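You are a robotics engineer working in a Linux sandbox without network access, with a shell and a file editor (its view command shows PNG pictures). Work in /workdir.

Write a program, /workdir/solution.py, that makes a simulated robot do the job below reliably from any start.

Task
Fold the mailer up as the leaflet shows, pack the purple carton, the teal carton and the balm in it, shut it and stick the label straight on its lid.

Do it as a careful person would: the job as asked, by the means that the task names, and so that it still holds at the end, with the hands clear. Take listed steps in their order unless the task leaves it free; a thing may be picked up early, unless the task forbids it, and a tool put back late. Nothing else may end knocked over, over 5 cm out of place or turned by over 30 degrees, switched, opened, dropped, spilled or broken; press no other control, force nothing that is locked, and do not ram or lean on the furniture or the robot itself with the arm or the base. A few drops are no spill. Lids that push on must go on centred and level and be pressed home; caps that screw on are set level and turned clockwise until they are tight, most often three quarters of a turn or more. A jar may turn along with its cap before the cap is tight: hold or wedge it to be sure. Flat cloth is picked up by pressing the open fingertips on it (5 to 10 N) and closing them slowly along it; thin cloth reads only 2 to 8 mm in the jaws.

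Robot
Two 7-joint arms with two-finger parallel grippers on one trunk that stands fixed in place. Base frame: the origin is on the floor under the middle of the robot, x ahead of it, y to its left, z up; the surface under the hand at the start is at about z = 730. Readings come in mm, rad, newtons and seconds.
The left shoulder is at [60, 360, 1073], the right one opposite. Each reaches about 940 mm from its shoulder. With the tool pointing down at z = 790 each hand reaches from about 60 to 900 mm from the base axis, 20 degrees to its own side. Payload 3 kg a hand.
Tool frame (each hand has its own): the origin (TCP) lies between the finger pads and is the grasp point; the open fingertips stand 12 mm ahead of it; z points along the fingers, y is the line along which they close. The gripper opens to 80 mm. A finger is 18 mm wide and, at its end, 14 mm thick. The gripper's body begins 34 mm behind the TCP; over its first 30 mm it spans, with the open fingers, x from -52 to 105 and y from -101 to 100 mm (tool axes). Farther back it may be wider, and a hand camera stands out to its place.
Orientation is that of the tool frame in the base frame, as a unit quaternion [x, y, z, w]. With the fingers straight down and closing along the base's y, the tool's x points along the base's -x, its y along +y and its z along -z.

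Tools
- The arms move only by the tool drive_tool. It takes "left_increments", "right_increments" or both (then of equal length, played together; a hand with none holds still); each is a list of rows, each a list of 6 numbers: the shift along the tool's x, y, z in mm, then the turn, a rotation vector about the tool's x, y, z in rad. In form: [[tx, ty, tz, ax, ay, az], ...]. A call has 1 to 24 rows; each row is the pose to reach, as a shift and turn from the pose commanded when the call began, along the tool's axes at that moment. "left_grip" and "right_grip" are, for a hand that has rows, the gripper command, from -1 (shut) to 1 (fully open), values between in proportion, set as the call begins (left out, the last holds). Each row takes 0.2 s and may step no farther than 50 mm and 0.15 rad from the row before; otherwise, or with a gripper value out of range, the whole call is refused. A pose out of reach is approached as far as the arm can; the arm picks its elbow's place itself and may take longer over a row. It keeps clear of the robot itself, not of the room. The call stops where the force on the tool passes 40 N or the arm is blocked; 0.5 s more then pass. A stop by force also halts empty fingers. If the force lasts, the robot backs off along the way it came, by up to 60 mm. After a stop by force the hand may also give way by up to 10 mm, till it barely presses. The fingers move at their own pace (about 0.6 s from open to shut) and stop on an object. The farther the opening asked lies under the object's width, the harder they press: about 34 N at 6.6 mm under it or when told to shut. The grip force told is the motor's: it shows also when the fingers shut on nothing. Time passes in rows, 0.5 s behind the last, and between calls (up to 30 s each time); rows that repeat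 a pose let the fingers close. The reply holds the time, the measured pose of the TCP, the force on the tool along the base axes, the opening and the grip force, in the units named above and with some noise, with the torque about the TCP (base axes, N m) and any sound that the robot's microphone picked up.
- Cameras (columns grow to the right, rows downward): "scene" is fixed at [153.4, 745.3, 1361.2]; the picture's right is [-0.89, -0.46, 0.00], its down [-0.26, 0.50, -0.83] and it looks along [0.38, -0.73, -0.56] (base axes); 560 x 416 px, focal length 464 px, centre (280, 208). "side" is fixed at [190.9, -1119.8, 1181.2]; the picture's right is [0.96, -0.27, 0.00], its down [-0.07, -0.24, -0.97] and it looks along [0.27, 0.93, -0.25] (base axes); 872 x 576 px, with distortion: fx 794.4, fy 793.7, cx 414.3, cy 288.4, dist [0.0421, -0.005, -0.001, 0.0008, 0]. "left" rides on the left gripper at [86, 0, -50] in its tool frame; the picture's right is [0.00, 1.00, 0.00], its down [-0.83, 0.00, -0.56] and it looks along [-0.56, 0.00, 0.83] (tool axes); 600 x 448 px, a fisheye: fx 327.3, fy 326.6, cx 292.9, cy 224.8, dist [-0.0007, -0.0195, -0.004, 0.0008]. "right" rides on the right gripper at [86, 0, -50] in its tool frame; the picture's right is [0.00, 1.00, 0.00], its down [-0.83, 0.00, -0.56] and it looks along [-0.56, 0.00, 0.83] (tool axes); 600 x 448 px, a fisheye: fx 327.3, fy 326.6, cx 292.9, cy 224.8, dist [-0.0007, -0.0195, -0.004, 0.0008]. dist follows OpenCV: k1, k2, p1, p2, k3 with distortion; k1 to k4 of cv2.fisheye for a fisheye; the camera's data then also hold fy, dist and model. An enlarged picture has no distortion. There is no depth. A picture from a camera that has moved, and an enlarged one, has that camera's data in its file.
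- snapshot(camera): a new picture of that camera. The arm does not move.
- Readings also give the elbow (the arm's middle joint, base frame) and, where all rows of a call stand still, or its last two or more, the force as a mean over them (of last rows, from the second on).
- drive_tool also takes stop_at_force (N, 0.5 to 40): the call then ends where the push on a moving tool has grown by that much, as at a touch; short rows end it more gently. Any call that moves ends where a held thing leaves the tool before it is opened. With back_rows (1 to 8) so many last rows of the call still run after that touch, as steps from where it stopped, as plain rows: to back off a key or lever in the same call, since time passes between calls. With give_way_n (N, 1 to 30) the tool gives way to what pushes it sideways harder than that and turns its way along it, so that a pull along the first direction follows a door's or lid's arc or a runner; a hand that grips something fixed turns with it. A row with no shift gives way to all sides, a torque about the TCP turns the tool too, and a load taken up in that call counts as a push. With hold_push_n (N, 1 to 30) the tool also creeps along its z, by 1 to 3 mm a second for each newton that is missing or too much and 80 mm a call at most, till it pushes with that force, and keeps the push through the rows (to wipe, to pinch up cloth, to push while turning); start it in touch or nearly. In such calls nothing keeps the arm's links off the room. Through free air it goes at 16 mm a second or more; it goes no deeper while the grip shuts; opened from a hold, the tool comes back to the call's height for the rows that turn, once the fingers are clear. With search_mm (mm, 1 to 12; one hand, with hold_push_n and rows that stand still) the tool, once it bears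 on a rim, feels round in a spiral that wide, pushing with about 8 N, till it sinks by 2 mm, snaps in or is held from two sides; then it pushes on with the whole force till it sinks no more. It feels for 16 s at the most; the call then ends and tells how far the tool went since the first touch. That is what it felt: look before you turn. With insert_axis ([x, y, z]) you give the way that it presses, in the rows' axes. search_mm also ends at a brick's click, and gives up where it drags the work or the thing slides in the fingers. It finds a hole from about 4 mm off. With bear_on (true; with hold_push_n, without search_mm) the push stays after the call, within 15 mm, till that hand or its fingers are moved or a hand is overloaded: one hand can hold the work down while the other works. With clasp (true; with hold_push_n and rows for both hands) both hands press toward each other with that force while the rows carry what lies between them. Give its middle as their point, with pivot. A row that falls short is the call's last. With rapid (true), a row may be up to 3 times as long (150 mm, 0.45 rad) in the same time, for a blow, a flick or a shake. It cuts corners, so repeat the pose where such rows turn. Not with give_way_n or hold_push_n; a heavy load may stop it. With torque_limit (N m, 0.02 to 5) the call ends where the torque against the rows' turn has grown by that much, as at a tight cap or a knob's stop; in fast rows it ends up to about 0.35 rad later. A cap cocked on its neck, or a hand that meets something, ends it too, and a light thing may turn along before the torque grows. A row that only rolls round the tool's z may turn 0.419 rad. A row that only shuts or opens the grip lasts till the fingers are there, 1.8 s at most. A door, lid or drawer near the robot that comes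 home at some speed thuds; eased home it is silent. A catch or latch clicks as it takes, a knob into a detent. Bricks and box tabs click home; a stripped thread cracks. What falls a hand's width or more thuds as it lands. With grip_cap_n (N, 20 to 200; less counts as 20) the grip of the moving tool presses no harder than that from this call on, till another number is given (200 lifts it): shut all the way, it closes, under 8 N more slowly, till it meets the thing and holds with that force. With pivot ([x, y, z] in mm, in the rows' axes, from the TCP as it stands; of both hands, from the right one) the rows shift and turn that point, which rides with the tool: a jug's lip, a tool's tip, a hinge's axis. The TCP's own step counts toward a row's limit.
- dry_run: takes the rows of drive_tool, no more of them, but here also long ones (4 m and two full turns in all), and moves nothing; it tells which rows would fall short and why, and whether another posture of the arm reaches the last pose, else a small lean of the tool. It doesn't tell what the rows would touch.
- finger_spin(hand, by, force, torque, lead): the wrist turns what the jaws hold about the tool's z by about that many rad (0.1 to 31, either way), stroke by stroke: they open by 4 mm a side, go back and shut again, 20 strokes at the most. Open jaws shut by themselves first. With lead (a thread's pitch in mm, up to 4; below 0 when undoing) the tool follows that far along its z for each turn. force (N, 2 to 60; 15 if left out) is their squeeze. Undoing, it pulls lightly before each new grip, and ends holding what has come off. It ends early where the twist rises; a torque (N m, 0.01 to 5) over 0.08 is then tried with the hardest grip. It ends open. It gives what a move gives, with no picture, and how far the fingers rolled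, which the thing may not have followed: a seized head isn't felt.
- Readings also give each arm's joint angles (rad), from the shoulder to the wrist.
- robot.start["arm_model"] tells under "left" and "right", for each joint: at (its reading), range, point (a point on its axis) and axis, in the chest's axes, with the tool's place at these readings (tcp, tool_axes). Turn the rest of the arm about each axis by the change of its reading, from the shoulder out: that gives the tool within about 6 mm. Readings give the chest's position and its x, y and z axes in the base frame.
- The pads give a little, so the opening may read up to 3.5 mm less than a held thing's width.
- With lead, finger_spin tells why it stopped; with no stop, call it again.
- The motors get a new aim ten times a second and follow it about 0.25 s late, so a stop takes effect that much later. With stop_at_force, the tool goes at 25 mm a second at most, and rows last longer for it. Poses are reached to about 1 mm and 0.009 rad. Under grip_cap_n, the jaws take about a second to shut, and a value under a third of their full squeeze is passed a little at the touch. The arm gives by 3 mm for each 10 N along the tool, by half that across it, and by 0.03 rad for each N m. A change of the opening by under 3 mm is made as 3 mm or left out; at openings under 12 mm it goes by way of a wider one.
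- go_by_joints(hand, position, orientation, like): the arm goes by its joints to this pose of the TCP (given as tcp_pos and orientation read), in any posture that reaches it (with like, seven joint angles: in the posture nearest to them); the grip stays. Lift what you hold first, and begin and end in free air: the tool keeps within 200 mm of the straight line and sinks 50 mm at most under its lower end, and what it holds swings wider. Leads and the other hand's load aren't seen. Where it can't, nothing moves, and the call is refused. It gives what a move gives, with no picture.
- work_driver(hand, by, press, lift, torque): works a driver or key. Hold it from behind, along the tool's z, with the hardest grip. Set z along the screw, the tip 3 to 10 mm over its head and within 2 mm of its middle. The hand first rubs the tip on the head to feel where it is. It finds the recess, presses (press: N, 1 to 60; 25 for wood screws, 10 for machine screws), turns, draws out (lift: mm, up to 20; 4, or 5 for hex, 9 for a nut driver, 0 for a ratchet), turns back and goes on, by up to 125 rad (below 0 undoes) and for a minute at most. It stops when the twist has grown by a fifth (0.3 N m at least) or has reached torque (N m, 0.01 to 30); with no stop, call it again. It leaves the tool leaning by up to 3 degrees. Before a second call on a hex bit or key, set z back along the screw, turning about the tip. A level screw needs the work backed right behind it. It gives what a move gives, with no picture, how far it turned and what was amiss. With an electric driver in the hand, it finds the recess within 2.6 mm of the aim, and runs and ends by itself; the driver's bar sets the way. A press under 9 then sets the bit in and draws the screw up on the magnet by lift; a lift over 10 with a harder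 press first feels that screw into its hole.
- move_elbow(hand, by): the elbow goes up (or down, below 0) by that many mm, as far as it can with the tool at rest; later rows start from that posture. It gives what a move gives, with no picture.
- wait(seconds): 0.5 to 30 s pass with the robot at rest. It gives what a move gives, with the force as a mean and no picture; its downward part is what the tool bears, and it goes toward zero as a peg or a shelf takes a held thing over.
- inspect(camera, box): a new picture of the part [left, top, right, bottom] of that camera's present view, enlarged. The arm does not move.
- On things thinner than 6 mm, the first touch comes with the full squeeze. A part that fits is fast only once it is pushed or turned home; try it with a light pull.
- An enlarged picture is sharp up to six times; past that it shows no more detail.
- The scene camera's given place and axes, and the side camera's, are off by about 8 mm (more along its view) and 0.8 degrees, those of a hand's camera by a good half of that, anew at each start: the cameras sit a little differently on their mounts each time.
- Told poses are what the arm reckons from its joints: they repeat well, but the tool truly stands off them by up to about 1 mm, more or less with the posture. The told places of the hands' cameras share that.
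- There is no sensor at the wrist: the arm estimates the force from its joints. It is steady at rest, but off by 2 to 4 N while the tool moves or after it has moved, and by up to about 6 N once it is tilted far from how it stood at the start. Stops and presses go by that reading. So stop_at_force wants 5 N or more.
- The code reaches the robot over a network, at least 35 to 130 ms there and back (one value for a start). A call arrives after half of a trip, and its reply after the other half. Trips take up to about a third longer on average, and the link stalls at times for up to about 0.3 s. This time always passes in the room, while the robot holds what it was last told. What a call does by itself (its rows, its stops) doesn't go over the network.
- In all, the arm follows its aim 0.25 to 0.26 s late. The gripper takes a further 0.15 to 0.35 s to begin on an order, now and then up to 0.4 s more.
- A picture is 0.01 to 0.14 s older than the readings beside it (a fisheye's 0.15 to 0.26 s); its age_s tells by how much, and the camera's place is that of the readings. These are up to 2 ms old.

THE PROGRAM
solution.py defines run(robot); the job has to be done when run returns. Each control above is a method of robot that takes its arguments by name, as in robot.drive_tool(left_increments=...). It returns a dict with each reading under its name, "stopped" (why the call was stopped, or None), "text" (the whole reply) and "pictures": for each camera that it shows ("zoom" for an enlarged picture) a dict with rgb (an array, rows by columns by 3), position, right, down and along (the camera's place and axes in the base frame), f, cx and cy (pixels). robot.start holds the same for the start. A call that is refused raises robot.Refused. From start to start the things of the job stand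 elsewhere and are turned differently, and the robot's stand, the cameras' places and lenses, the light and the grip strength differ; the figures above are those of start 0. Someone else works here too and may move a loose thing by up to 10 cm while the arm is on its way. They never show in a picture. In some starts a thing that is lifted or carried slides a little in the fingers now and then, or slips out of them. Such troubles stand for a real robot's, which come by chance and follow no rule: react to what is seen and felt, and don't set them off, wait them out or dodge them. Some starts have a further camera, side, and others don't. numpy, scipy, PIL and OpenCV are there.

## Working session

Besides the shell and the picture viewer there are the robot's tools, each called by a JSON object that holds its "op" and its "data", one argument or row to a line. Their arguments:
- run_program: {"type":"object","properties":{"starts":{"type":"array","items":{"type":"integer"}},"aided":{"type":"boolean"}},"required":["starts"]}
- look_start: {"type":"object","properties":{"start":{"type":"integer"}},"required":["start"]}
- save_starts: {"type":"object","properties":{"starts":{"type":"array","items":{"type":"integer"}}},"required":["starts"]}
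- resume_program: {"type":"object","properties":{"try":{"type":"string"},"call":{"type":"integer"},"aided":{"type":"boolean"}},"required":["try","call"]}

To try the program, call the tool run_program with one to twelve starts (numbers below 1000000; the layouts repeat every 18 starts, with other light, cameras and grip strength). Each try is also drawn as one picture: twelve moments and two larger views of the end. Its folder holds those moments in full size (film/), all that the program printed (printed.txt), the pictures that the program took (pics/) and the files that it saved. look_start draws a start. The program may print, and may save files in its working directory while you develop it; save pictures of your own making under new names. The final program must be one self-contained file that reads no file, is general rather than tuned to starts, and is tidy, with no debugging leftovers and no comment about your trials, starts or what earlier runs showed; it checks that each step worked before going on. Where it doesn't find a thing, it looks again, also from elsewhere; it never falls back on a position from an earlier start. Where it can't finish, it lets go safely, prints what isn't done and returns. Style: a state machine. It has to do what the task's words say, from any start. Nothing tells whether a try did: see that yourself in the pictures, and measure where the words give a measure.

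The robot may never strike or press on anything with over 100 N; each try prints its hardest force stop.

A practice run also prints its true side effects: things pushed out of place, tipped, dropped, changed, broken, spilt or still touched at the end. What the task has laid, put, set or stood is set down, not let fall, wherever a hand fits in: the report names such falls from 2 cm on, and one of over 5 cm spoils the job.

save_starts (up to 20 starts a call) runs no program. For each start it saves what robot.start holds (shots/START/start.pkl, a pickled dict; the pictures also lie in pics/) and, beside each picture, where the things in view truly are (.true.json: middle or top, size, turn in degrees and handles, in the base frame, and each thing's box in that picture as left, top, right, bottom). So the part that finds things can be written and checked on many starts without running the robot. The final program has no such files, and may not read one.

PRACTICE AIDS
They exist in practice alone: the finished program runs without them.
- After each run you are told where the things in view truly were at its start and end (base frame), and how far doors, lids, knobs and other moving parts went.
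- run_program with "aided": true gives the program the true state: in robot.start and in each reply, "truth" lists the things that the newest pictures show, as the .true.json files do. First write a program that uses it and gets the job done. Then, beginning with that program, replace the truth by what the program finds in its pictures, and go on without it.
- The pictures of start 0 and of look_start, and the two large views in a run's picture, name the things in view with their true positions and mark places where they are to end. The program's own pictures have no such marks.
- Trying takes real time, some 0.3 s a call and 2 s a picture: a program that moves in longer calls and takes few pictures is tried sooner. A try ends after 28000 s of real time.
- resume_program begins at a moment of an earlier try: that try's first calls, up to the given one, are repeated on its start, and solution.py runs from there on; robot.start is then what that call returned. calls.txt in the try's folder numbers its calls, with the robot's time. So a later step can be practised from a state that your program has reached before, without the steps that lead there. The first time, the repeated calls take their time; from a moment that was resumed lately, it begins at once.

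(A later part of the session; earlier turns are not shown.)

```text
truly, at the start (base frame, mm): mailer middle [537.0, 90.0, 732.0], turned -95.0 degrees; purple carton middle [654.0, -221.0, 749.0], turned 93.0 degrees; mailer inside top [541.0, 89.0, 733.0], turned -95.0 degrees; teal carton middle [711.0, -220.0, 749.0], turned 91.0 degrees; balm middle [767.0, -219.0, 747.0], turned 88.0 degrees; label middle [420.0, -307.0, 805.0], turned -84.0 degrees; label feeder middle [457.0, -303.0, 767.0], turned -84.0 degrees; mailer front wall middle [445.0, 98.0, 732.0], turned to 0.0 degrees (shut 90.0, open 0.0); mailer right front ear middle [434.0, -23.0, 732.0], turned to -0.0 degrees (shut 90.0, open 0.0); mailer right outer wall middle [525.0, -40.0, 732.0], turned to -0.0 degrees (shut 90.0, open 0.0); mailer right wall top middle [522.0, -74.0, 732.0], turned to 0.0 degrees (shut 90.0, open 0.0); mailer back wall middle [630.0, 81.0, 732.0], turned to -0.0 degrees (shut 90.0, open 0.0); mailer left front ear middle [458.0, 220.0, 732.0], turned to 0.0 degrees (shut 90.0, open 0.0); swatch stick middle [624.0, -468.0, 748.0], turned 89.0 degrees; mailer left outer wall middle [550.0, 219.0, 732.0], turned to 0.3 degrees (shut 90.0, open 0.0); mailer right back ear middle [617.0, -41.0, 732.0], turned to -0.0 degrees (shut 90.0, open 0.0)
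truly, at the end (base frame, mm): mailer middle [537.0, 90.0, 732.0], turned -95.0 degrees; purple carton middle [654.0, -221.0, 749.0], turned 93.0 degrees; mailer inside top [541.0, 89.0, 733.0], turned -95.0 degrees; teal carton middle [711.0, -220.0, 749.0], turned 91.0 degrees; balm middle [767.0, -219.0, 747.0], turned 88.0 degrees; label middle [420.0, -307.0, 805.0], turned -84.0 degrees; mailer right inner wall middle [518.0, -109.0, 732.0], turned to 0.0 degrees (shut 90.0, open 0.0); label feeder middle [457.0, -303.0, 767.0], turned -84.0 degrees; mailer right wall top middle [522.0, -74.0, 732.0], turned to 0.0 degrees (shut 90.0, open 0.0); mailer right outer wall middle [525.0, -40.0, 732.0], turned to -0.0 degrees (shut 90.0, open 0.0); mailer right back ear middle [617.0, -41.0, 732.0], turned to -0.0 degrees (shut 90.0, open 0.0); goods board middle [711.0, -220.0, 733.0], turned 91.0 degrees; pink towel middle [616.0, 383.0, 753.0], its own corners [[664.0, 473.0, 733.0], [552.0, 399.0, 733.0], [580.0, 251.0, 748.0], [775.0, 394.0, 733.0]], 30% lying open; mailer left inner wall middle [556.0, 288.0, 733.0], turned to 0.7 degrees (shut 90.0, open 0.0); mailer left wall top middle [553.0, 254.0, 732.0], turned to 0.8 degrees (shut 90.0, open 0.0); mailer left outer wall middle [550.0, 219.0, 732.0], turned to 0.3 degrees (shut 90.0, open 0.0)
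truly, parts that move: mailer front wall turns from 90 (shut) to 0 (open) degrees: 0 at the start, 0 to 0 on the way, 0 at the end; mailer right front ear turns from 90 (shut) to 0 (open) degrees: -0 at the start, -0 to -0 on the way, -0 at the end; mailer right outer wall turns from 90 (shut) to 0 (open) degrees: -0 at the start, -0 to -0 on the way, -0 at the end; mailer right wall top turns from 90 (shut) to 0 (open) degrees: 0 at the start, 0 to 0 on the way, 0 at the end; mailer back wall turns from 90 (shut) to 0 (open) degrees: -0 at the start, -0 to -0 on the way, -0 at the end; mailer left front ear turns from 90 (shut) to 0 (open) degrees: 0 at the start, 0 to 0 on the way, 0 at the end; mailer left outer wall turns from 90 (shut) to 0 (open) degrees: 0.3 at the start, 0.3 to 0.3 on the way, 0.3 at the end; mailer right back ear turns from 90 (shut) to 0 (open) degrees: -0 at the start, -0 to -0 on the way, -0 at the end

start 4: the program ran to its end; ended at 9 s after 12 calls; force stops 0; side effects: none; picture: runs/075_start4/film.png
truly, at the start (base frame, mm): mailer middle [452.0, 220.0, 732.0], turned 18.0 degrees; purple carton middle [682.0, -126.0, 749.0], turned -138.0 degrees; mailer inside top [450.0, 223.0, 733.0], turned 18.0 degrees; teal carton middle [646.0, -82.0, 749.0], turned -140.0 degrees; balm middle [610.0, -39.0, 747.0], turned -143.0 degrees; label middle [395.0, -142.0, 805.0], turned -112.0 degrees; label feeder middle [430.0, -157.0, 767.0], turned -112.0 degrees; swatch stick middle [524.0, -318.0, 748.0], turned 89.0 degrees; swatch stick middle [558.0, -318.0, 748.0], turned 90.0 degrees; swatch stick middle [592.0, -318.0, 748.0], turned 91.0 degrees; mailer back wall middle [423.0, 308.0, 732.0], turned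 to 0.7 degrees (shut 90.0, open 0.0); goods board middle [646.0, -82.0, 733.0], turned -140.0 degrees; swatch stick middle [629.0, -318.0, 748.0], turned 89.0 degrees; mailer right outer wall middle [575.0, 259.0, 732.0], turned to -0.3 degrees (shut 90.0, open 0.0); mailer front wall middle [480.0, 131.0, 732.0], turned to -0.0 degrees (shut 90.0, open 0.0); stick rest middle [610.0, -320.0, 737.0], turned -90.0 degrees
truly, at the end (base frame, mm): mailer middle [452.0, 220.0, 732.0], turned 18.0 degrees; purple carton middle [682.0, -126.0, 749.0], turned -138.0 degrees; mailer inside top [450.0, 223.0, 733.0], turned 18.0 degrees; teal carton middle [646.0, -82.0, 749.0], turned -140.0 degrees; balm middle [610.0, -39.0, 747.0], turned -143.0 degrees; label middle [395.0, -142.0, 805.0], turned -112.0 degrees; label feeder middle [430.0, -157.0, 767.0], turned -112.0 degrees; swatch stick middle [558.0, -318.0, 748.0], turned 90.0 degrees; swatch stick middle [592.0, -318.0, 748.0], turned 91.0 degrees; swatch stick middle [524.0, -318.0, 748.0], turned 89.0 degrees; goods board middle [646.0, -82.0, 733.0], turned -140.0 degrees; swatch stick middle [629.0, -318.0, 748.0], turned 89.0 degrees; swatch stick middle [663.0, -318.0, 748.0], turned 90.0 degrees; stick rest middle [610.0, -320.0, 737.0], turned -90.0 degrees; swatch stick middle [697.0, -318.0, 748.0], turned 91.0 degrees; mailer right outer wall middle [575.0, 259.0, 732.0], turned to -0.3 degrees (shut 90.0, open 0.0)
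truly, parts that move: mailer back wall turns from 90 (shut) to 0 (open) degrees: 0.7 at the start, 0.7 to 0.7 on the way, 0.7 at the end; mailer right outer wall turns from 90 (shut) to 0 (open) degrees: -0.3 at the start, -0.3 to -0.3 on the way, -0.3 at the end; mailer front wall turns from 90 (shut) to 0 (open) degrees: -0 at the start, -0 to -0 on the way, -0 at the end; mailer left back ear turns from 90 (shut) to 0 (open) degrees: 0 at the start, 0 to 0 on the way, 0 at the end; mailer left outer wall turns from 90 (shut) to 0 (open) degrees: 0.2 at the start, 0.2 to 0.2 on the way, 0.2 at the end; mailer lid turns from 90 (shut) to 0 (open) degrees: 1.2 at the start, 1.2 to 1.2 on the way, 1.2 at the end; mailer left wall top turns from 90 (shut) to 0 (open) degrees: -0 at the start, -0 to -0 on the way, -0 at the end; mailer left lid wing turns from 90 (shut) to 0 (open) degrees: -0 at the start, -0 to -0 on the way, -0 at the end

start 5: the program ran to its end; ended at 9 s after 12 calls; force stops 0; side effects: none; picture: runs/075_start5/film.png
truly, at the start (base frame, mm): mailer middle [439.0, 159.0, 731.0], turned -68.0 degrees; purple carton middle [555.0, -172.0, 749.0], turned 75.0 degrees; mailer inside top [442.0, 160.0, 733.0], turned -68.0 degrees; teal carton middle [610.0, -189.0, 749.0], turned 73.0 degrees; balm middle [663.0, -206.0, 747.0], turned 70.0 degrees; label middle [307.0, -256.0, 805.0], turned -74.0 degrees; mailer back wall middle [525.0, 194.0, 731.0], turned to -0.0 degrees (shut 90.0, open 0.0); mailer right back ear middle [569.0, 80.0, 732.0], turned to 0.0 degrees (shut 90.0, open 0.0); mailer right outer wall middle [487.0, 38.0, 732.0], turned to 0.0 degrees (shut 90.0, open 0.0); mailer right wall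 top middle [500.0, 6.0, 732.0], turned to 0.0 degrees (shut 90.0, open 0.0); mailer lid middle [610.0, 228.0, 731.0], turned to 0.0 degrees (shut 90.0, open 0.0); mailer right lid wing middle [652.0, 126.0, 732.0], turned to 0.0 degrees (shut 90.0, open 0.0); goods board middle [610.0, -189.0, 733.0], turned 73.0 degrees; mailer right inner wall middle [513.0, -26.0, 732.0], turned to -0.0 degrees (shut 90.0, open 0.0); mailer front wall middle [353.0, 124.0, 731.0], turned to 0.0 degrees (shut 90.0, open 0.0); mailer right front ear middle [399.0, 11.0, 732.0], turned to 0.0 degrees (shut 90.0, open 0.0)
truly, at the end (base frame, mm): mailer middle [439.0, 159.0, 731.0], turned -68.0 degrees; purple carton middle [555.0, -172.0, 749.0], turned 75.0 degrees; mailer inside top [442.0, 160.0, 733.0], turned -68.0 degrees; teal carton middle [610.0, -189.0, 749.0], turned 73.0 degrees; balm middle [663.0, -206.0, 747.0], turned 70.0 degrees; label middle [307.0, -256.0, 805.0], turned -74.0 degrees; goods board middle [610.0, -189.0, 733.0], turned 73.0 degrees; mailer right inner wall middle [513.0, -26.0, 732.0], turned to -0.0 degrees (shut 90.0, open 0.0); mailer left lid wing middle [569.0, 331.0, 731.0], turned to 0.0 degrees (shut 90.0, open 0.0); label feeder middle [344.0, -245.0, 767.0], turned -74.0 degrees; mailer right wall top middle [500.0, 6.0, 732.0], turned to 0.0 degrees (shut 90.0, open 0.0); mailer left back ear middle [478.0, 306.0, 731.0], turned to 0.0 degrees (shut 90.0, open 0.0); mailer lid middle [610.0, 228.0, 731.0], turned to 0.0 degrees (shut 90.0, open 0.0); pink towel middle [508.0, 435.0, 753.0], its own corners [[564.0, 523.0, 733.0], [452.0, 449.0, 732.0], [379.0, 391.0, 735.0], [675.0, 444.0, 733.0]], 30% lying open; mailer back wall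 middle [525.0, 194.0, 731.0], turned to -0.0 degrees (shut 90.0, open 0.0); swatch stick middle [558.0, -418.0, 748.0], turned 90.0 degrees
truly, parts that move: mailer back wall turns from 90 (shut) to 0 (open) degrees: -0 at the start, -0 to -0 on the way, -0 at the end; mailer right back ear turns from 90 (shut) to 0 (open) degrees: 0 at the start, 0 to 0 on the way, 0 at the end; mailer right outer wall turns from 90 (shut) to 0 (open) degrees: 0 at the start, 0 to 0 on the way, 0 at the end; mailer right wall top turns from 90 (shut) to 0 (open) degrees: 0 at the start, 0 to 0 on the way, 0 at the end; mailer lid turns from 90 (shut) to 0 (open) degrees: 0 at the start, 0 to 0 on the way, 0 at the end; mailer right lid wing turns from 90 (shut) to 0 (open) degrees: 0 at the start, 0 to 0 on the way, 0 at the end; mailer right inner wall turns from 90 (shut) to 0 (open) degrees: -0 at the start, -0 to -0 on the way, -0 at the end; mailer front wall turns from 90 (shut) to 0 (open) degrees: 0 at the start, 0 to 0 on the way, 0 at the end

start 6: the program ran to its end; ended at 9 s after 12 calls; force stops 0; side effects: none; picture: runs/075_start6/film.png
truly, at the start (base frame, mm): mailer middle [425.0, 130.0, 731.0], turned -95.0 degrees; purple carton middle [619.0, -205.0, 749.0], turned -165.0 degrees; mailer inside top [429.0, 130.0, 733.0], turned -95.0 degrees; teal carton middle [607.0, -149.0, 749.0], turned -167.0 degrees; balm middle [595.0, -95.0, 747.0], turned -170.0 degrees; label middle [328.0, -184.0, 805.0], turned -98.0 degrees; mailer lid middle [609.0, 116.0, 731.0], turned to -0.0 degrees (shut 90.0, open 0.0); mailer left lid wing middle [619.0, 226.0, 731.0], turned to 0.0 degrees (shut 90.0, open 0.0); mailer tuck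 flap middle [696.0, 108.0, 731.0], turned to -0.0 degrees (shut 90.0, open 0.0); leaflet middle [842.0, 83.0, 863.0], turned -85.0 degrees; swatch stick middle [592.0, -368.0, 748.0], turned 91.0 degrees; swatch stick middle [558.0, -368.0, 748.0], turned 90.0 degrees; swatch stick middle [629.0, -368.0, 748.0], turned 89.0 degrees; swatch stick middle [524.0, -368.0, 748.0], turned 89.0 degrees; mailer back wall middle [518.0, 123.0, 731.0], turned to -0.0 degrees (shut 90.0, open 0.0); swatch stick middle [663.0, -368.0, 748.0], turned 90.0 degrees
truly, at the end (base frame, mm): mailer middle [425.0, 130.0, 731.0], turned -95.0 degrees; purple carton middle [619.0, -205.0, 749.0], turned -165.0 degrees; mailer inside top [429.0, 130.0, 733.0], turned -95.0 degrees; teal carton middle [607.0, -149.0, 749.0], turned -167.0 degrees; balm middle [595.0, -95.0, 747.0], turned -170.0 degrees; label middle [328.0, -184.0, 805.0], turned -98.0 degrees; goods board middle [607.0, -149.0, 733.0], turned -167.0 degrees; label feeder middle [366.0, -189.0, 767.0], turned -98.0 degrees; swatch stick middle [558.0, -368.0, 748.0], turned 90.0 degrees; swatch stick middle [592.0, -368.0, 748.0], turned 91.0 degrees; swatch stick middle [524.0, -368.0, 748.0], turned 89.0 degrees; swatch stick middle [629.0, -368.0, 748.0], turned 89.0 degrees; mailer right back ear middle [506.0, 1.0, 731.0], turned to 0.0 degrees (shut 90.0, open 0.0); mailer right lid wing middle [601.0, 5.0, 731.0], turned to 0.0 degrees (shut 90.0, open 0.0); mailer left back ear middle [526.0, 245.0, 731.0], turned to 0.0 degrees (shut 90.0, open 0.0); mailer right inner wall middle [409.0, -68.0, 731.0], turned to 0.0 degrees (shut 90.0, open 0.0)
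truly, parts that move: mailer lid turns from 90 (shut) to 0 (open) degrees: -0 at the start, -0 to -0 on the way, -0 at the end; mailer left lid wing turns from 90 (shut) to 0 (open) degrees: 0 at the start, 0 to 0 on the way, 0 at the end; mailer tuck flap turns from 90 (shut) to 0 (open) degrees: -0 at the start, -0 to -0 on the way, -0 at the end; mailer back wall turns from 90 (shut) to 0 (open) degrees: -0 at the start, -0 to -0 on the way, -0 at the end; mailer left outer wall turns from 90 (shut) to 0 (open) degrees: 0 at the start, 0 to 0 on the way, 0 at the end; mailer right inner wall turns from 90 (shut) to 0 (open) degrees: 0 at the start, 0 to 0 on the way, 0 at the end; mailer left wall top turns from 90 (shut) to 0 (open) degrees: 0 at the start, 0 to 0 on the way, 0 at the end; mailer left front ear turns from 90 (shut) to 0 (open) degrees: -0 at the start, -0 to -0 on the way, -0 at the end

start 7: the program ran to its end; ended at 9 s after 12 calls; force stops 0; side effects: none; picture: runs/075_start7/film.png
truly, at the start (base frame, mm): mailer middle [431.0, 128.0, 731.0], turned -104.0 degrees; purple carton middle [702.0, -55.0, 749.0], turned -11.0 degrees; mailer inside top [435.0, 127.0, 733.0], turned -104.0 degrees; teal carton middle [689.0, -111.0, 749.0], turned -13.0 degrees; balm middle [677.0, -165.0, 747.0], turned -16.0 degrees; label middle [449.0, -166.0, 805.0], turned -117.0 degrees; mailer left back ear middle [550.0, 224.0, 731.0], turned to 0.0 degrees (shut 90.0, open 0.0); mailer left lid wing middle [638.0, 189.0, 731.0], turned to 0.0 degrees (shut 90.0, open 0.0); mailer left outer wall middle [463.0, 254.0, 731.0], turned to 0.0 degrees (shut 90.0, open 0.0); mailer left wall top middle [471.0, 287.0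, 731.0], turned to 0.0 degrees (shut 90.0, open 0.0); swatch stick middle [608.0, -368.0, 748.0], turned 90.0 degrees; swatch stick middle [642.0, -368.0, 748.0], turned 91.0 degrees; swatch stick middle [574.0, -368.0, 748.0], turned 89.0 degrees; label feeder middle [483.0, -183.0, 767.0], turned -117.0 degrees; mailer left inner wall middle [480.0, 321.0, 731.0], turned to 0.0 degrees (shut 90.0, open 0.0); swatch stick middle [679.0, -368.0, 748.0], turned 89.0 degrees
truly, at the end (base frame, mm): mailer middle [431.0, 128.0, 731.0], turned -104.0 degrees; purple carton middle [702.0, -55.0, 749.0], turned -11.0 degrees; mailer inside top [435.0, 127.0, 733.0], turned -104.0 degrees; teal carton middle [689.0, -111.0, 749.0], turned -13.0 degrees; balm middle [677.0, -165.0, 747.0], turned -16.0 degrees; label middle [449.0, -166.0, 805.0], turned -117.0 degrees; label feeder middle [483.0, -183.0, 767.0], turned -117.0 degrees; goods board middle [689.0, -111.0, 733.0], turned -13.0 degrees; mailer right lid wing middle [583.0, -25.0, 731.0], turned to 0.0 degrees (shut 90.0, open 0.0); swatch stick middle [574.0, -368.0, 748.0], turned 89.0 degrees; swatch stick middle [608.0, -368.0, 748.0], turned 90.0 degrees; mailer right back ear middle [490.0, -14.0, 731.0], turned to 0.0 degrees (shut 90.0, open 0.0); swatch stick middle [642.0, -368.0, 748.0], turned 91.0 degrees; mailer left back ear middle [550.0, 224.0, 731.0], turned to 0.0 degrees (shut 90.0, open 0.0); mailer left inner wall middle [480.0, 321.0, 731.0], turned to 0.0 degrees (shut 90.0, open 0.0); mailer left wall top middle [471.0, 287.0, 731.0], turned to 0.0 degrees (shut 90.0, open 0.0)
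truly, parts that move: mailer left back ear turns from 90 (shut) to 0 (open) degrees: 0 at the start, 0 to 0 on the way, 0 at the end; mailer left lid wing turns from 90 (shut) to 0 (open) degrees: 0 at the start, 0 to 0 on the way, 0 at the end; mailer left outer wall turns from 90 (shut) to 0 (open) degrees: 0 at the start, 0 to 0 on the way, 0 at the end; mailer left wall top turns from 90 (shut) to 0 (open) degrees: 0 at the start, 0 to 0 on the way, 0 at the end; mailer left inner wall turns from 90 (shut) to 0 (open) degrees: 0 at the start, 0 to 0 on the way, 0 at the end; mailer left front ear turns from 90 (shut) to 0 (open) degrees: -0 at the start, -0 to -0 on the way, -0 at the end; mailer right inner wall turns from 90 (shut) to 0 (open) degrees: 0 at the start, 0 to 0 on the way, 0 at the end; mailer right wall top turns from 90 (shut) to 0 (open) degrees: 0 at the start, 0 to 0 on the way, 0 at the end

start 8: the program ran to its end; ended at 11 s after 12 calls; force stops 0; side effects: none; picture: runs/075_start8/film.png
truly, at the start (base frame, mm): mailer middle [404.0, 192.0, 731.0], turned -79.0 degrees; purple carton middle [751.0, -213.0, 749.0], turned -114.0 degrees; mailer inside top [408.0, 193.0, 733.0], turned -79.0 degrees; teal carton middle [700.0, -188.0, 749.0], turned -116.0 degrees; balm middle [649.0, -163.0, 747.0], turned -119.0 degrees; label middle [370.0, -193.0, 805.0], turned -63.0 degrees; mailer lid middle [586.0, 226.0, 731.0], turned to 0.0 degrees (shut 90.0, open 0.0); swatch stick middle [608.0, -368.0, 748.0], turned 90.0 degrees; mailer right lid wing middle [607.0, 118.0, 731.0], turned to 0.0 degrees (shut 90.0, open 0.0); swatch stick middle [642.0, -368.0, 748.0], turned 91.0 degrees; swatch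 stick middle [574.0, -368.0, 748.0], turned 89.0 degrees; mailer tuck flap middle [672.0, 242.0, 731.0], turned to -0.0 degrees (shut 90.0, open 0.0); swatch stick middle [679.0, -368.0, 748.0], turned 89.0 degrees; mailer back wall middle [496.0, 209.0, 731.0], turned to -0.0 degrees (shut 90.0, open 0.0); swatch stick middle [713.0, -368.0, 748.0], turned 90.0 degrees; stick rest middle [660.0, -370.0, 737.0], turned -90.0 degrees
truly, at the end (base frame, mm): mailer middle [404.0, 192.0, 731.0], turned -79.0 degrees; purple carton middle [751.0, -213.0, 749.0], turned -114.0 degrees; mailer inside top [408.0, 193.0, 733.0], turned -79.0 degrees; teal carton middle [700.0, -188.0, 749.0], turned -116.0 degrees; balm middle [649.0, -163.0, 747.0], turned -119.0 degrees; label middle [370.0, -193.0, 805.0], turned -63.0 degrees; label feeder middle [404.0, -175.0, 767.0], turned -63.0 degrees; goods board middle [700.0, -188.0, 733.0], turned -116.0 degrees; swatch stick middle [574.0, -368.0, 748.0], turned 89.0 degrees; swatch stick middle [608.0, -368.0, 748.0], turned 90.0 degrees; mailer left lid wing middle [566.0, 335.0, 731.0], turned to 0.0 degrees (shut 90.0, open 0.0); swatch stick middle [642.0, -368.0, 748.0], turned 91.0 degrees; mailer lid middle [586.0, 226.0, 731.0], turned to 0.0 degrees (shut 90.0, open 0.0); mailer left back ear middle [472.0, 329.0, 731.0], turned to 0.0 degrees (shut 90.0, open 0.0); swatch stick middle [679.0, -368.0, 748.0], turned 89.0 degrees; mailer back wall middle [496.0, 209.0, 731.0], turned to -0.0 degrees (shut 90.0, open 0.0)
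truly, parts that move: mailer lid turns from 90 (shut) to 0 (open) degrees: 0 at the start, 0 to 0 on the way, 0 at the end; mailer right lid wing turns from 90 (shut) to 0 (open) degrees: 0 at the start, 0 to 0 on the way, 0 at the end; mailer tuck flap turns from 90 (shut) to 0 (open) degrees: -0 at the start, -0 to -0 on the way, -0 at the end; mailer back wall turns from 90 (shut) to 0 (open) degrees: -0 at the start, -0 to -0 on the way, -0 at the end; mailer left outer wall turns from 90 (shut) to 0 (open) degrees: 0 at the start, 0 to 0 on the way, 0 at the end; mailer left wall top turns from 90 (shut) to 0 (open) degrees: 0 at the start, 0 to 0 on the way, 0 at the end; mailer left back ear turns from 90 (shut) to 0 (open) degrees: 0 at the start, 0 to 0 on the way, 0 at the end; mailer left front ear turns from 90 (shut) to 0 (open) degrees: -0 at the start, -0 to -0 on the way, -0 at the end

start 9: the program ran to its end; ended at 8 s after 12 calls; force stops 0; side effects: none; picture: runs/075_start9/film.png
truly, at the start (base frame, mm): mailer middle [472.0, 238.0, 732.0], turned -53.0 degrees; purple carton middle [651.0, -127.0, 749.0], turned -143.0 degrees; mailer inside top [475.0, 241.0, 733.0], turned -53.0 degrees; teal carton middle [619.0, -80.0, 749.0], turned -145.0 degrees; balm middle [587.0, -34.0, 747.0], turned -148.0 degrees; label middle [354.0, -116.0, 805.0], turned -94.0 degrees; label feeder middle [392.0, -119.0, 767.0], turned -94.0 degrees; goods board middle [619.0, -80.0, 733.0], turned -145.0 degrees; swatch stick middle [524.0, -318.0, 748.0], turned 89.0 degrees; swatch stick middle [558.0, -318.0, 748.0], turned 90.0 degrees; swatch stick middle [591.0, -318.0, 748.0], turned 91.0 degrees; mailer back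 wall middle [546.0, 294.0, 732.0], turned to 0.0 degrees (shut 90.0, open 0.0); mailer left outer wall middle [394.0, 343.0, 732.0], turned to -0.0 degrees (shut 90.0, open 0.0); mailer front wall middle [397.0, 183.0, 732.0], turned to -0.0 degrees (shut 90.0, open 0.0); swatch stick middle [629.0, -318.0, 748.0], turned 89.0 degrees; mailer left back ear middle [472.0, 391.0, 732.0], turned to -0.0 degrees (shut 90.0, open 0.0)
truly, at the end (base frame, mm): mailer middle [472.0, 238.0, 732.0], turned -53.0 degrees; purple carton middle [651.0, -127.0, 749.0], turned -143.0 degrees; mailer inside top [475.0, 241.0, 733.0], turned -53.0 degrees; teal carton middle [619.0, -80.0, 749.0], turned -145.0 degrees; balm middle [587.0, -34.0, 747.0], turned -148.0 degrees; label middle [354.0, -116.0, 805.0], turned -94.0 degrees; goods board middle [619.0, -80.0, 733.0], turned -145.0 degrees; swatch stick middle [558.0, -318.0, 748.0], turned 90.0 degrees; swatch stick middle [591.0, -318.0, 748.0], turned 91.0 degrees; label feeder middle [392.0, -119.0, 767.0], turned -94.0 degrees; swatch stick middle [524.0, -318.0, 748.0], turned 89.0 degrees; swatch stick middle [629.0, -318.0, 748.0], turned 89.0 degrees; swatch stick middle [663.0, -318.0, 748.0], turned 90.0 degrees; stick rest middle [610.0, -320.0, 737.0], turned -90.0 degrees; swatch stick middle [696.0, -318.0, 748.0], turned 91.0 degrees; mailer back wall middle [546.0, 294.0, 732.0], turned to 0.0 degrees (shut 90.0, open 0.0)
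truly, parts that move: mailer back wall turns from 90 (shut) to 0 (open) degrees: 0 at the start, 0 to 0 on the way, 0 at the end; mailer left outer wall turns from 90 (shut) to 0 (open) degrees: -0 at the start, -0 to -0 on the way, -0 at the end; mailer front wall turns from 90 (shut) to 0 (open) degrees: -0 at the start, -0 to -0 on the way, -0 at the end; mailer left back ear turns from 90 (shut) to 0 (open) degrees: -0 at the start, -0 to -0 on the way, -0 at the end; mailer left front ear turns from 90 (shut) to 0 (open) degrees: -0 at the start, -0 to -0 on the way, -0 at the end; mailer left wall top turns from 90 (shut) to 0 (open) degrees: 0 at the start, 0 to 0 on the way, 0 at the end; mailer left inner wall turns from 90 (shut) to 0 (open) degrees: 0 at the start, 0 to 0 on the way, 0 at the end; mailer right front ear turns from 90 (shut) to 0 (open) degrees: 0 at the start, 0 to 0 on the way, 0 at the end

start 10: the program ran to its end; ended at 12 s after 12 calls; force stops 0; side effects: none; picture: runs/075_start10/film.png
truly, at the start (base frame, mm): mailer middle [491.0, 289.0, 732.0], turned -101.0 degrees; purple carton middle [719.0, -14.0, 749.0], turned -94.0 degrees; mailer inside top [495.0, 289.0, 733.0], turned -101.0 degrees; teal carton middle [662.0, -8.0, 749.0], turned -96.0 degrees; balm middle [606.0, -2.0, 747.0], turned -99.0 degrees; label middle [366.0, -79.0, 805.0], turned -95.0 degrees; mailer front wall middle [400.0, 307.0, 732.0], turned to 0.0 degrees (shut 90.0, open 0.0); mailer left front ear middle [425.0, 427.0, 732.0], turned to -0.0 degrees (shut 90.0, open 0.0); mailer left outer wall middle [516.0, 417.0, 732.0], turned to -0.0 degrees (shut 90.0, open 0.0); mailer back wall middle [583.0,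 272.0, 732.0], turned to -0.0 degrees (shut 90.0, open 0.0); mailer left wall top middle [523.0, 451.0, 732.0], turned to 0.7 degrees (shut 90.0, open 0.0); mailer right front ear middle [378.0, 187.0, 732.0], turned to -0.0 degrees (shut 90.0, open 0.0); mailer right outer wall middle [466.0, 162.0, 732.0], turned to 0.1 degrees (shut 90.0, open 0.0); mailer left back ear middle [605.0, 392.0, 732.0], turned to -0.0 degrees (shut 90.0, open 0.0); mailer left inner wall middle [530.0, 485.0, 732.0], turned to 0.6 degrees (shut 90.0, open 0.0); mailer right wall top middle [460.0, 128.0, 732.0], turned to -0.0 degrees (shut 90.0, open 0.0)
truly, at the end (base frame, mm): mailer middle [491.0, 289.0, 732.0], turned -101.0 degrees; purple carton middle [719.0, -14.0, 749.0], turned -94.0 degrees; mailer inside top [495.0, 289.0, 733.0], turned -101.0 degrees; teal carton middle [662.0, -8.0, 749.0], turned -96.0 degrees; balm middle [606.0, -2.0, 747.0], turned -99.0 degrees; label middle [366.0, -79.0, 805.0], turned -95.0 degrees; swatch stick middle [574.0, -268.0, 748.0], turned 89.0 degrees; swatch stick middle [608.0, -268.0, 748.0], turned 90.0 degrees; swatch stick middle [642.0, -268.0, 748.0], turned 91.0 degrees; label feeder middle [404.0, -82.0, 767.0], turned -95.0 degrees; swatch stick middle [679.0, -268.0, 748.0], turned 89.0 degrees; stick rest middle [660.0, -270.0, 737.0], turned -90.0 degrees; swatch stick middle [713.0, -268.0, 748.0], turned 90.0 degrees; mailer back wall middle [583.0, 272.0, 732.0], turned to -0.0 degrees (shut 90.0, open 0.0); swatch stick middle [747.0, -268.0, 748.0], turned 91.0 degrees; goods board middle [662.0, -8.0, 733.0], turned -96.0 degrees
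truly, parts that move: mailer front wall turns from 90 (shut) to 0 (open) degrees: 0 at the start, 0 to 0 on the way, 0 at the end; mailer left front ear turns from 90 (shut) to 0 (open) degrees: -0 at the start, -0 to -0 on the way, -0 at the end; mailer left outer wall turns from 90 (shut) to 0 (open) degrees: -0 at the start, -0 to -0 on the way, -0 at the end; mailer back wall turns from 90 (shut) to 0 (open) degrees: -0 at the start, -0 to -0 on the way, -0 at the end; mailer left wall top turns from 90 (shut) to 0 (open) degrees: 0.7 at the start, 0.7 to 0.7 on the way, 0.7 at the end; mailer right front ear turns from 90 (shut) to 0 (open) degrees: -0 at the start, -0 to -0 on the way, -0 at the end; mailer right outer wall turns from 90 (shut) to 0 (open) degrees: 0.1 at the start, 0.1 to 0.1 on the way, 0.1 at the end; mailer left back ear turns from 90 (shut) to 0 (open) degrees: -0 at the start, -0 to -0 on the way, -0 at the end

start 11: the program ran to its end; ended at 9 s after 12 calls; force stops 0; side effects: none; picture: runs/075_start11/film.png
truly, at the start (base frame, mm): mailer middle [455.0, 212.0, 732.0], turned -98.0 degrees; purple carton middle [692.0, -166.0, 749.0], turned -89.0 degrees; mailer inside top [459.0, 212.0, 733.0], turned -98.0 degrees; teal carton middle [635.0, -164.0, 749.0], turned -91.0 degrees; balm middle [579.0, -163.0, 747.0], turned -94.0 degrees; label middle [354.0, -224.0, 805.0], turned -71.0 degrees; label feeder middle [389.0, -211.0, 767.0], turned -71.0 degrees; swatch stick middle [524.0, -368.0, 748.0], turned 89.0 degrees; swatch stick middle [558.0, -368.0, 748.0], turned 90.0 degrees; swatch stick middle [592.0, -368.0, 748.0], turned 91.0 degrees; goods board middle [635.0, -164.0, 733.0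], turned -91.0 degrees; swatch stick middle [629.0, -368.0, 748.0], turned 89.0 degrees; stick rest middle [610.0, -370.0, 737.0], turned -90.0 degrees; swatch stick middle [663.0, -368.0, 748.0], turned 90.0 degrees; mailer back wall middle [547.0, 200.0, 732.0], turned to -0.2 degrees (shut 90.0, open 0.0); swatch stick middle [697.0, -368.0, 748.0], turned 91.0 degrees
truly, at the end (base frame, mm): mailer middle [455.0, 212.0, 732.0], turned -98.0 degrees; purple carton middle [692.0, -166.0, 749.0], turned -89.0 degrees; mailer inside top [459.0, 212.0, 733.0], turned -98.0 degrees; teal carton middle [635.0, -164.0, 749.0], turned -91.0 degrees; balm middle [579.0, -163.0, 747.0], turned -94.0 degrees; label middle [354.0, -224.0, 805.0], turned -71.0 degrees; goods board middle [635.0, -164.0, 733.0], turned -91.0 degrees; label feeder middle [389.0, -211.0, 767.0], turned -71.0 degrees; swatch stick middle [558.0, -368.0, 748.0], turned 90.0 degrees; swatch stick middle [592.0, -368.0, 748.0], turned 91.0 degrees; swatch stick middle [524.0, -368.0, 748.0], turned 89.0 degrees; mailer left back ear middle [562.0, 321.0, 732.0], turned to -0.0 degrees (shut 90.0, open 0.0); swatch stick middle [629.0, -368.0, 748.0], turned 89.0 degrees; mailer left lid wing middle [653.0, 297.0, 732.0], turned to -0.0 degrees (shut 90.0, open 0.0); swatch stick middle [663.0, -368.0, 748.0], turned 90.0 degrees; mailer left outer wall middle [472.0, 341.0, 733.0], turned to 1.4 degrees (shut 90.0, open 0.0)
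truly, parts that move: mailer back wall turns from 90 (shut) to 0 (open) degrees: -0.2 at the start, -0.2 to -0.2 on the way, -0.2 at the end; mailer front wall turns from 90 (shut) to 0 (open) degrees: 0 at the start, 0 to 0 on the way, 0 at the end; mailer left front ear turns from 90 (shut) to 0 (open) degrees: -0 at the start, -0 to -0 on the way, -0 at the end; mailer left outer wall turns from 90 (shut) to 0 (open) degrees: 1.4 at the start, 1.4 to 1.4 on the way, 1.4 at the end; mailer right inner wall turns from 90 (shut) to 0 (open) degrees: 0.1 at the start, 0.1 to 0.1 on the way, 0.1 at the end; mailer left wall top turns from 90 (shut) to 0 (open) degrees: 1.5 at the start, 1.5 to 1.5 on the way, 1.5 at the end; mailer left inner wall turns from 90 (shut) to 0 (open) degrees: 1.3 at the start, 1.3 to 1.3 on the way, 1.3 at the end; mailer right wall top turns from 90 (shut) to 0 (open) degrees: 0.1 at the start, 0.1 to 0.1 on the way, 0.1 at the end
```

```bash
cd /workdir; ls -la --time-style=full-iso runs/0{75,76,77,78,79,80,81,82,83,84,85,86}*/survey.pkl; cat runs/07[5-9]*/log.txt runs/08*/log.txt; cat runs/075*/calls.txt
```

```text
-rw-r--r-- 1 agent agent 6480509 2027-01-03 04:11:28.686491924 +0000 runs/075_start0/survey.pkl
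-rw-r--r-- 1 agent agent 6482642 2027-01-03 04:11:45.732277708 +0000 runs/075_start1/survey.pkl
-rw-r--r-- 1 agent agent 6478218 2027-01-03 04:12:02.281426071 +0000 runs/075_start10/survey.pkl
-rw-r--r-- 1 agent agent 6479600 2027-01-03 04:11:27.687823874 +0000 runs/075_start11/survey.pkl
-rw-r--r-- 1 agent agent 6481821 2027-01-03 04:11:43.459824450 +0000 runs/075_start2/survey.pkl
-rw-r--r-- 1 agent agent 6481736 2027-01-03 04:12:00.767825083 +0000 runs/075_start3/survey.pkl
-rw-r--r-- 1 agent agent 6478647 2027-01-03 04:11:46.684006171 +0000 runs/075_start4/survey.pkl
-rw-r--r-- 1 agent agent 6482430 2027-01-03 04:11:46.419824558 +0000 runs/075_start5/survey.pkl
-rw-r--r-- 1 agent agent 6481056 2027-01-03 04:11:27.799992977 +0000 runs/075_start6/survey.pkl
-rw-r--r-- 1 agent agent 6480746 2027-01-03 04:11:59.303869789 +0000 runs/075_start7/survey.pkl
-rw-r--r-- 1 agent agent 6480386 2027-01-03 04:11:58.779825010 +0000 runs/075_start8/survey.pkl
-rw-r--r-- 1 agent agent 6478003 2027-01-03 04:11:27.463823865 +0000 runs/075_start9/survey.pkl
1 2.6 s drive_tool
2 2.6 s snapshot
3 2.7 s snapshot
4 5.5 s drive_tool
5 5.5 s snapshot
6 5.6 s snapshot
7 7.0 s drive_tool
8 7.0 s snapshot
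9 7.1 s snapshot
10 9.9 s drive_tool
11 10.0 s snapshot
12 10.1 s snapshot
1 2.2 s drive_tool
2 2.3 s snapshot
3 2.4 s snapshot
4 5.2 s drive_tool
5 5.2 s snapshot
6 5.3 s snapshot
7 6.7 s drive_tool
8 6.8 s snapshot
9 6.9 s snapshot
10 8.9 s drive_tool
11 9.0 s snapshot
12 9.0 s snapshot
1 3.8 s drive_tool
2 3.9 s snapshot
3 4.0 s snapshot
4 7.6 s drive_tool
5 7.7 s snapshot
6 7.9 s snapshot
7 9.5 s drive_tool
8 9.6 s snapshot
9 9.7 s snapshot
10 12.0 s drive_tool
11 12.1 s snapshot
12 12.2 s snapshot
1 1.6 s drive_tool
2 1.8 s snapshot
3 1.9 s snapshot
4 4.7 s drive_tool
5 4.8 s snapshot
6 4.9 s snapshot
7 6.6 s drive_tool
8 6.7 s snapshot
9 6.8 s snapshot
10 8.8 s drive_tool
11 8.9 s snapshot
12 9.1 s snapshot
1 2.0 s drive_tool
2 2.1 s snapshot
3 2.3 s snapshot
4 5.2 s drive_tool
5 5.3 s snapshot
6 5.5 s snapshot
7 7.0 s drive_tool
8 7.1 s snapshot
9 7.3 s snapshot
10 9.4 s drive_tool
11 9.6 s snapshot
12 9.7 s snapshot
1 2.0 s drive_tool
2 2.1 s snapshot
3 2.2 s snapshot
4 5.0 s drive_tool
5 5.1 s snapshot
6 5.2 s snapshot
7 6.7 s drive_tool
8 6.8 s snapshot
9 6.9 s snapshot
10 8.9 s drive_tool
11 9.0 s snapshot
12 9.1 s snapshot
1 1.4 s drive_tool
2 1.4 s snapshot
3 1.5 s snapshot
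4 4.4 s drive_tool
5 4.4 s snapshot
6 4.5 s snapshot
7 6.0 s drive_tool
8 6.1 s snapshot
9 6.2 s snapshot
10 8.4 s drive_tool
11 8.5 s snapshot
12 8.5 s snapshot
1 1.8 s drive_tool
2 1.9 s snapshot
3 1.9 s snapshot
4 4.7 s drive_tool
5 4.8 s snapshot
6 4.9 s snapshot
7 6.5 s drive_tool
8 6.6 s snapshot
9 6.7 s snapshot
10 8.9 s drive_tool
11 8.9 s snapshot
12 9.0 s snapshot
1 2.2 s drive_tool
2 2.2 s snapshot
3 2.3 s snapshot
4 5.1 s drive_tool
5 5.1 s snapshot
6 5.2 s snapshot
7 6.7 s drive_tool
8 6.8 s snapshot
9 6.8 s snapshot
10 8.8 s drive_tool
11 8.9 s snapshot
12 9.0 s snapshot
1 2.2 s drive_tool
2 2.3 s snapshot
3 2.4 s snapshot
4 5.2 s drive_tool
5 5.4 s snapshot
6 5.5 s snapshot
7 6.9 s drive_tool
8 7.0 s snapshot
9 7.1 s snapshot
10 9.2 s drive_tool
11 9.3 s snapshot
12 9.4 s snapshot
1 3.0 s drive_tool
2 3.1 s snapshot
3 3.2 s snapshot
4 6.1 s drive_tool
5 6.2 s snapshot
6 6.3 s snapshot
7 8.5 s drive_tool
8 8.7 s snapshot
9 8.8 s snapshot
10 10.8 s drive_tool
11 11.0 s snapshot
12 11.1 s snapshot
1 1.2 s drive_tool
2 1.3 s snapshot
3 1.4 s snapshot
4 4.2 s drive_tool
5 4.2 s snapshot
6 4.3 s snapshot
7 5.9 s drive_tool
8 5.9 s snapshot
9 6.0 s snapshot
10 8.0 s drive_tool
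11 8.1 s snapshot
12 8.1 s snapshotls: cannot access 'runs/076*/survey.pkl': No such file or directory
ls: cannot access 'runs/077*/survey.pkl': No such file or directory
ls: cannot access 'runs/078*/survey.pkl': No such file or directory
ls: cannot access 'runs/079*/survey.pkl': No such file or directory
ls: cannot access 'runs/080*/survey.pkl': No such file or directory
ls: cannot access 'runs/081*/survey.pkl': No such file or directory
ls: cannot access 'runs/082*/survey.pkl': No such file or directory
ls: cannot access 'runs/083*/survey.pkl': No such file or directory
ls: cannot access 'runs/084*/survey.pkl': No such file or directory
ls: cannot access 'runs/085*/survey.pkl': No such file or directory
ls: cannot access 'runs/086*/survey.pkl': No such file or directory
cat: 'runs/07[5-9]*/log.txt': No such file or directory
cat: 'runs/08*/log.txt': No such file or directory
```

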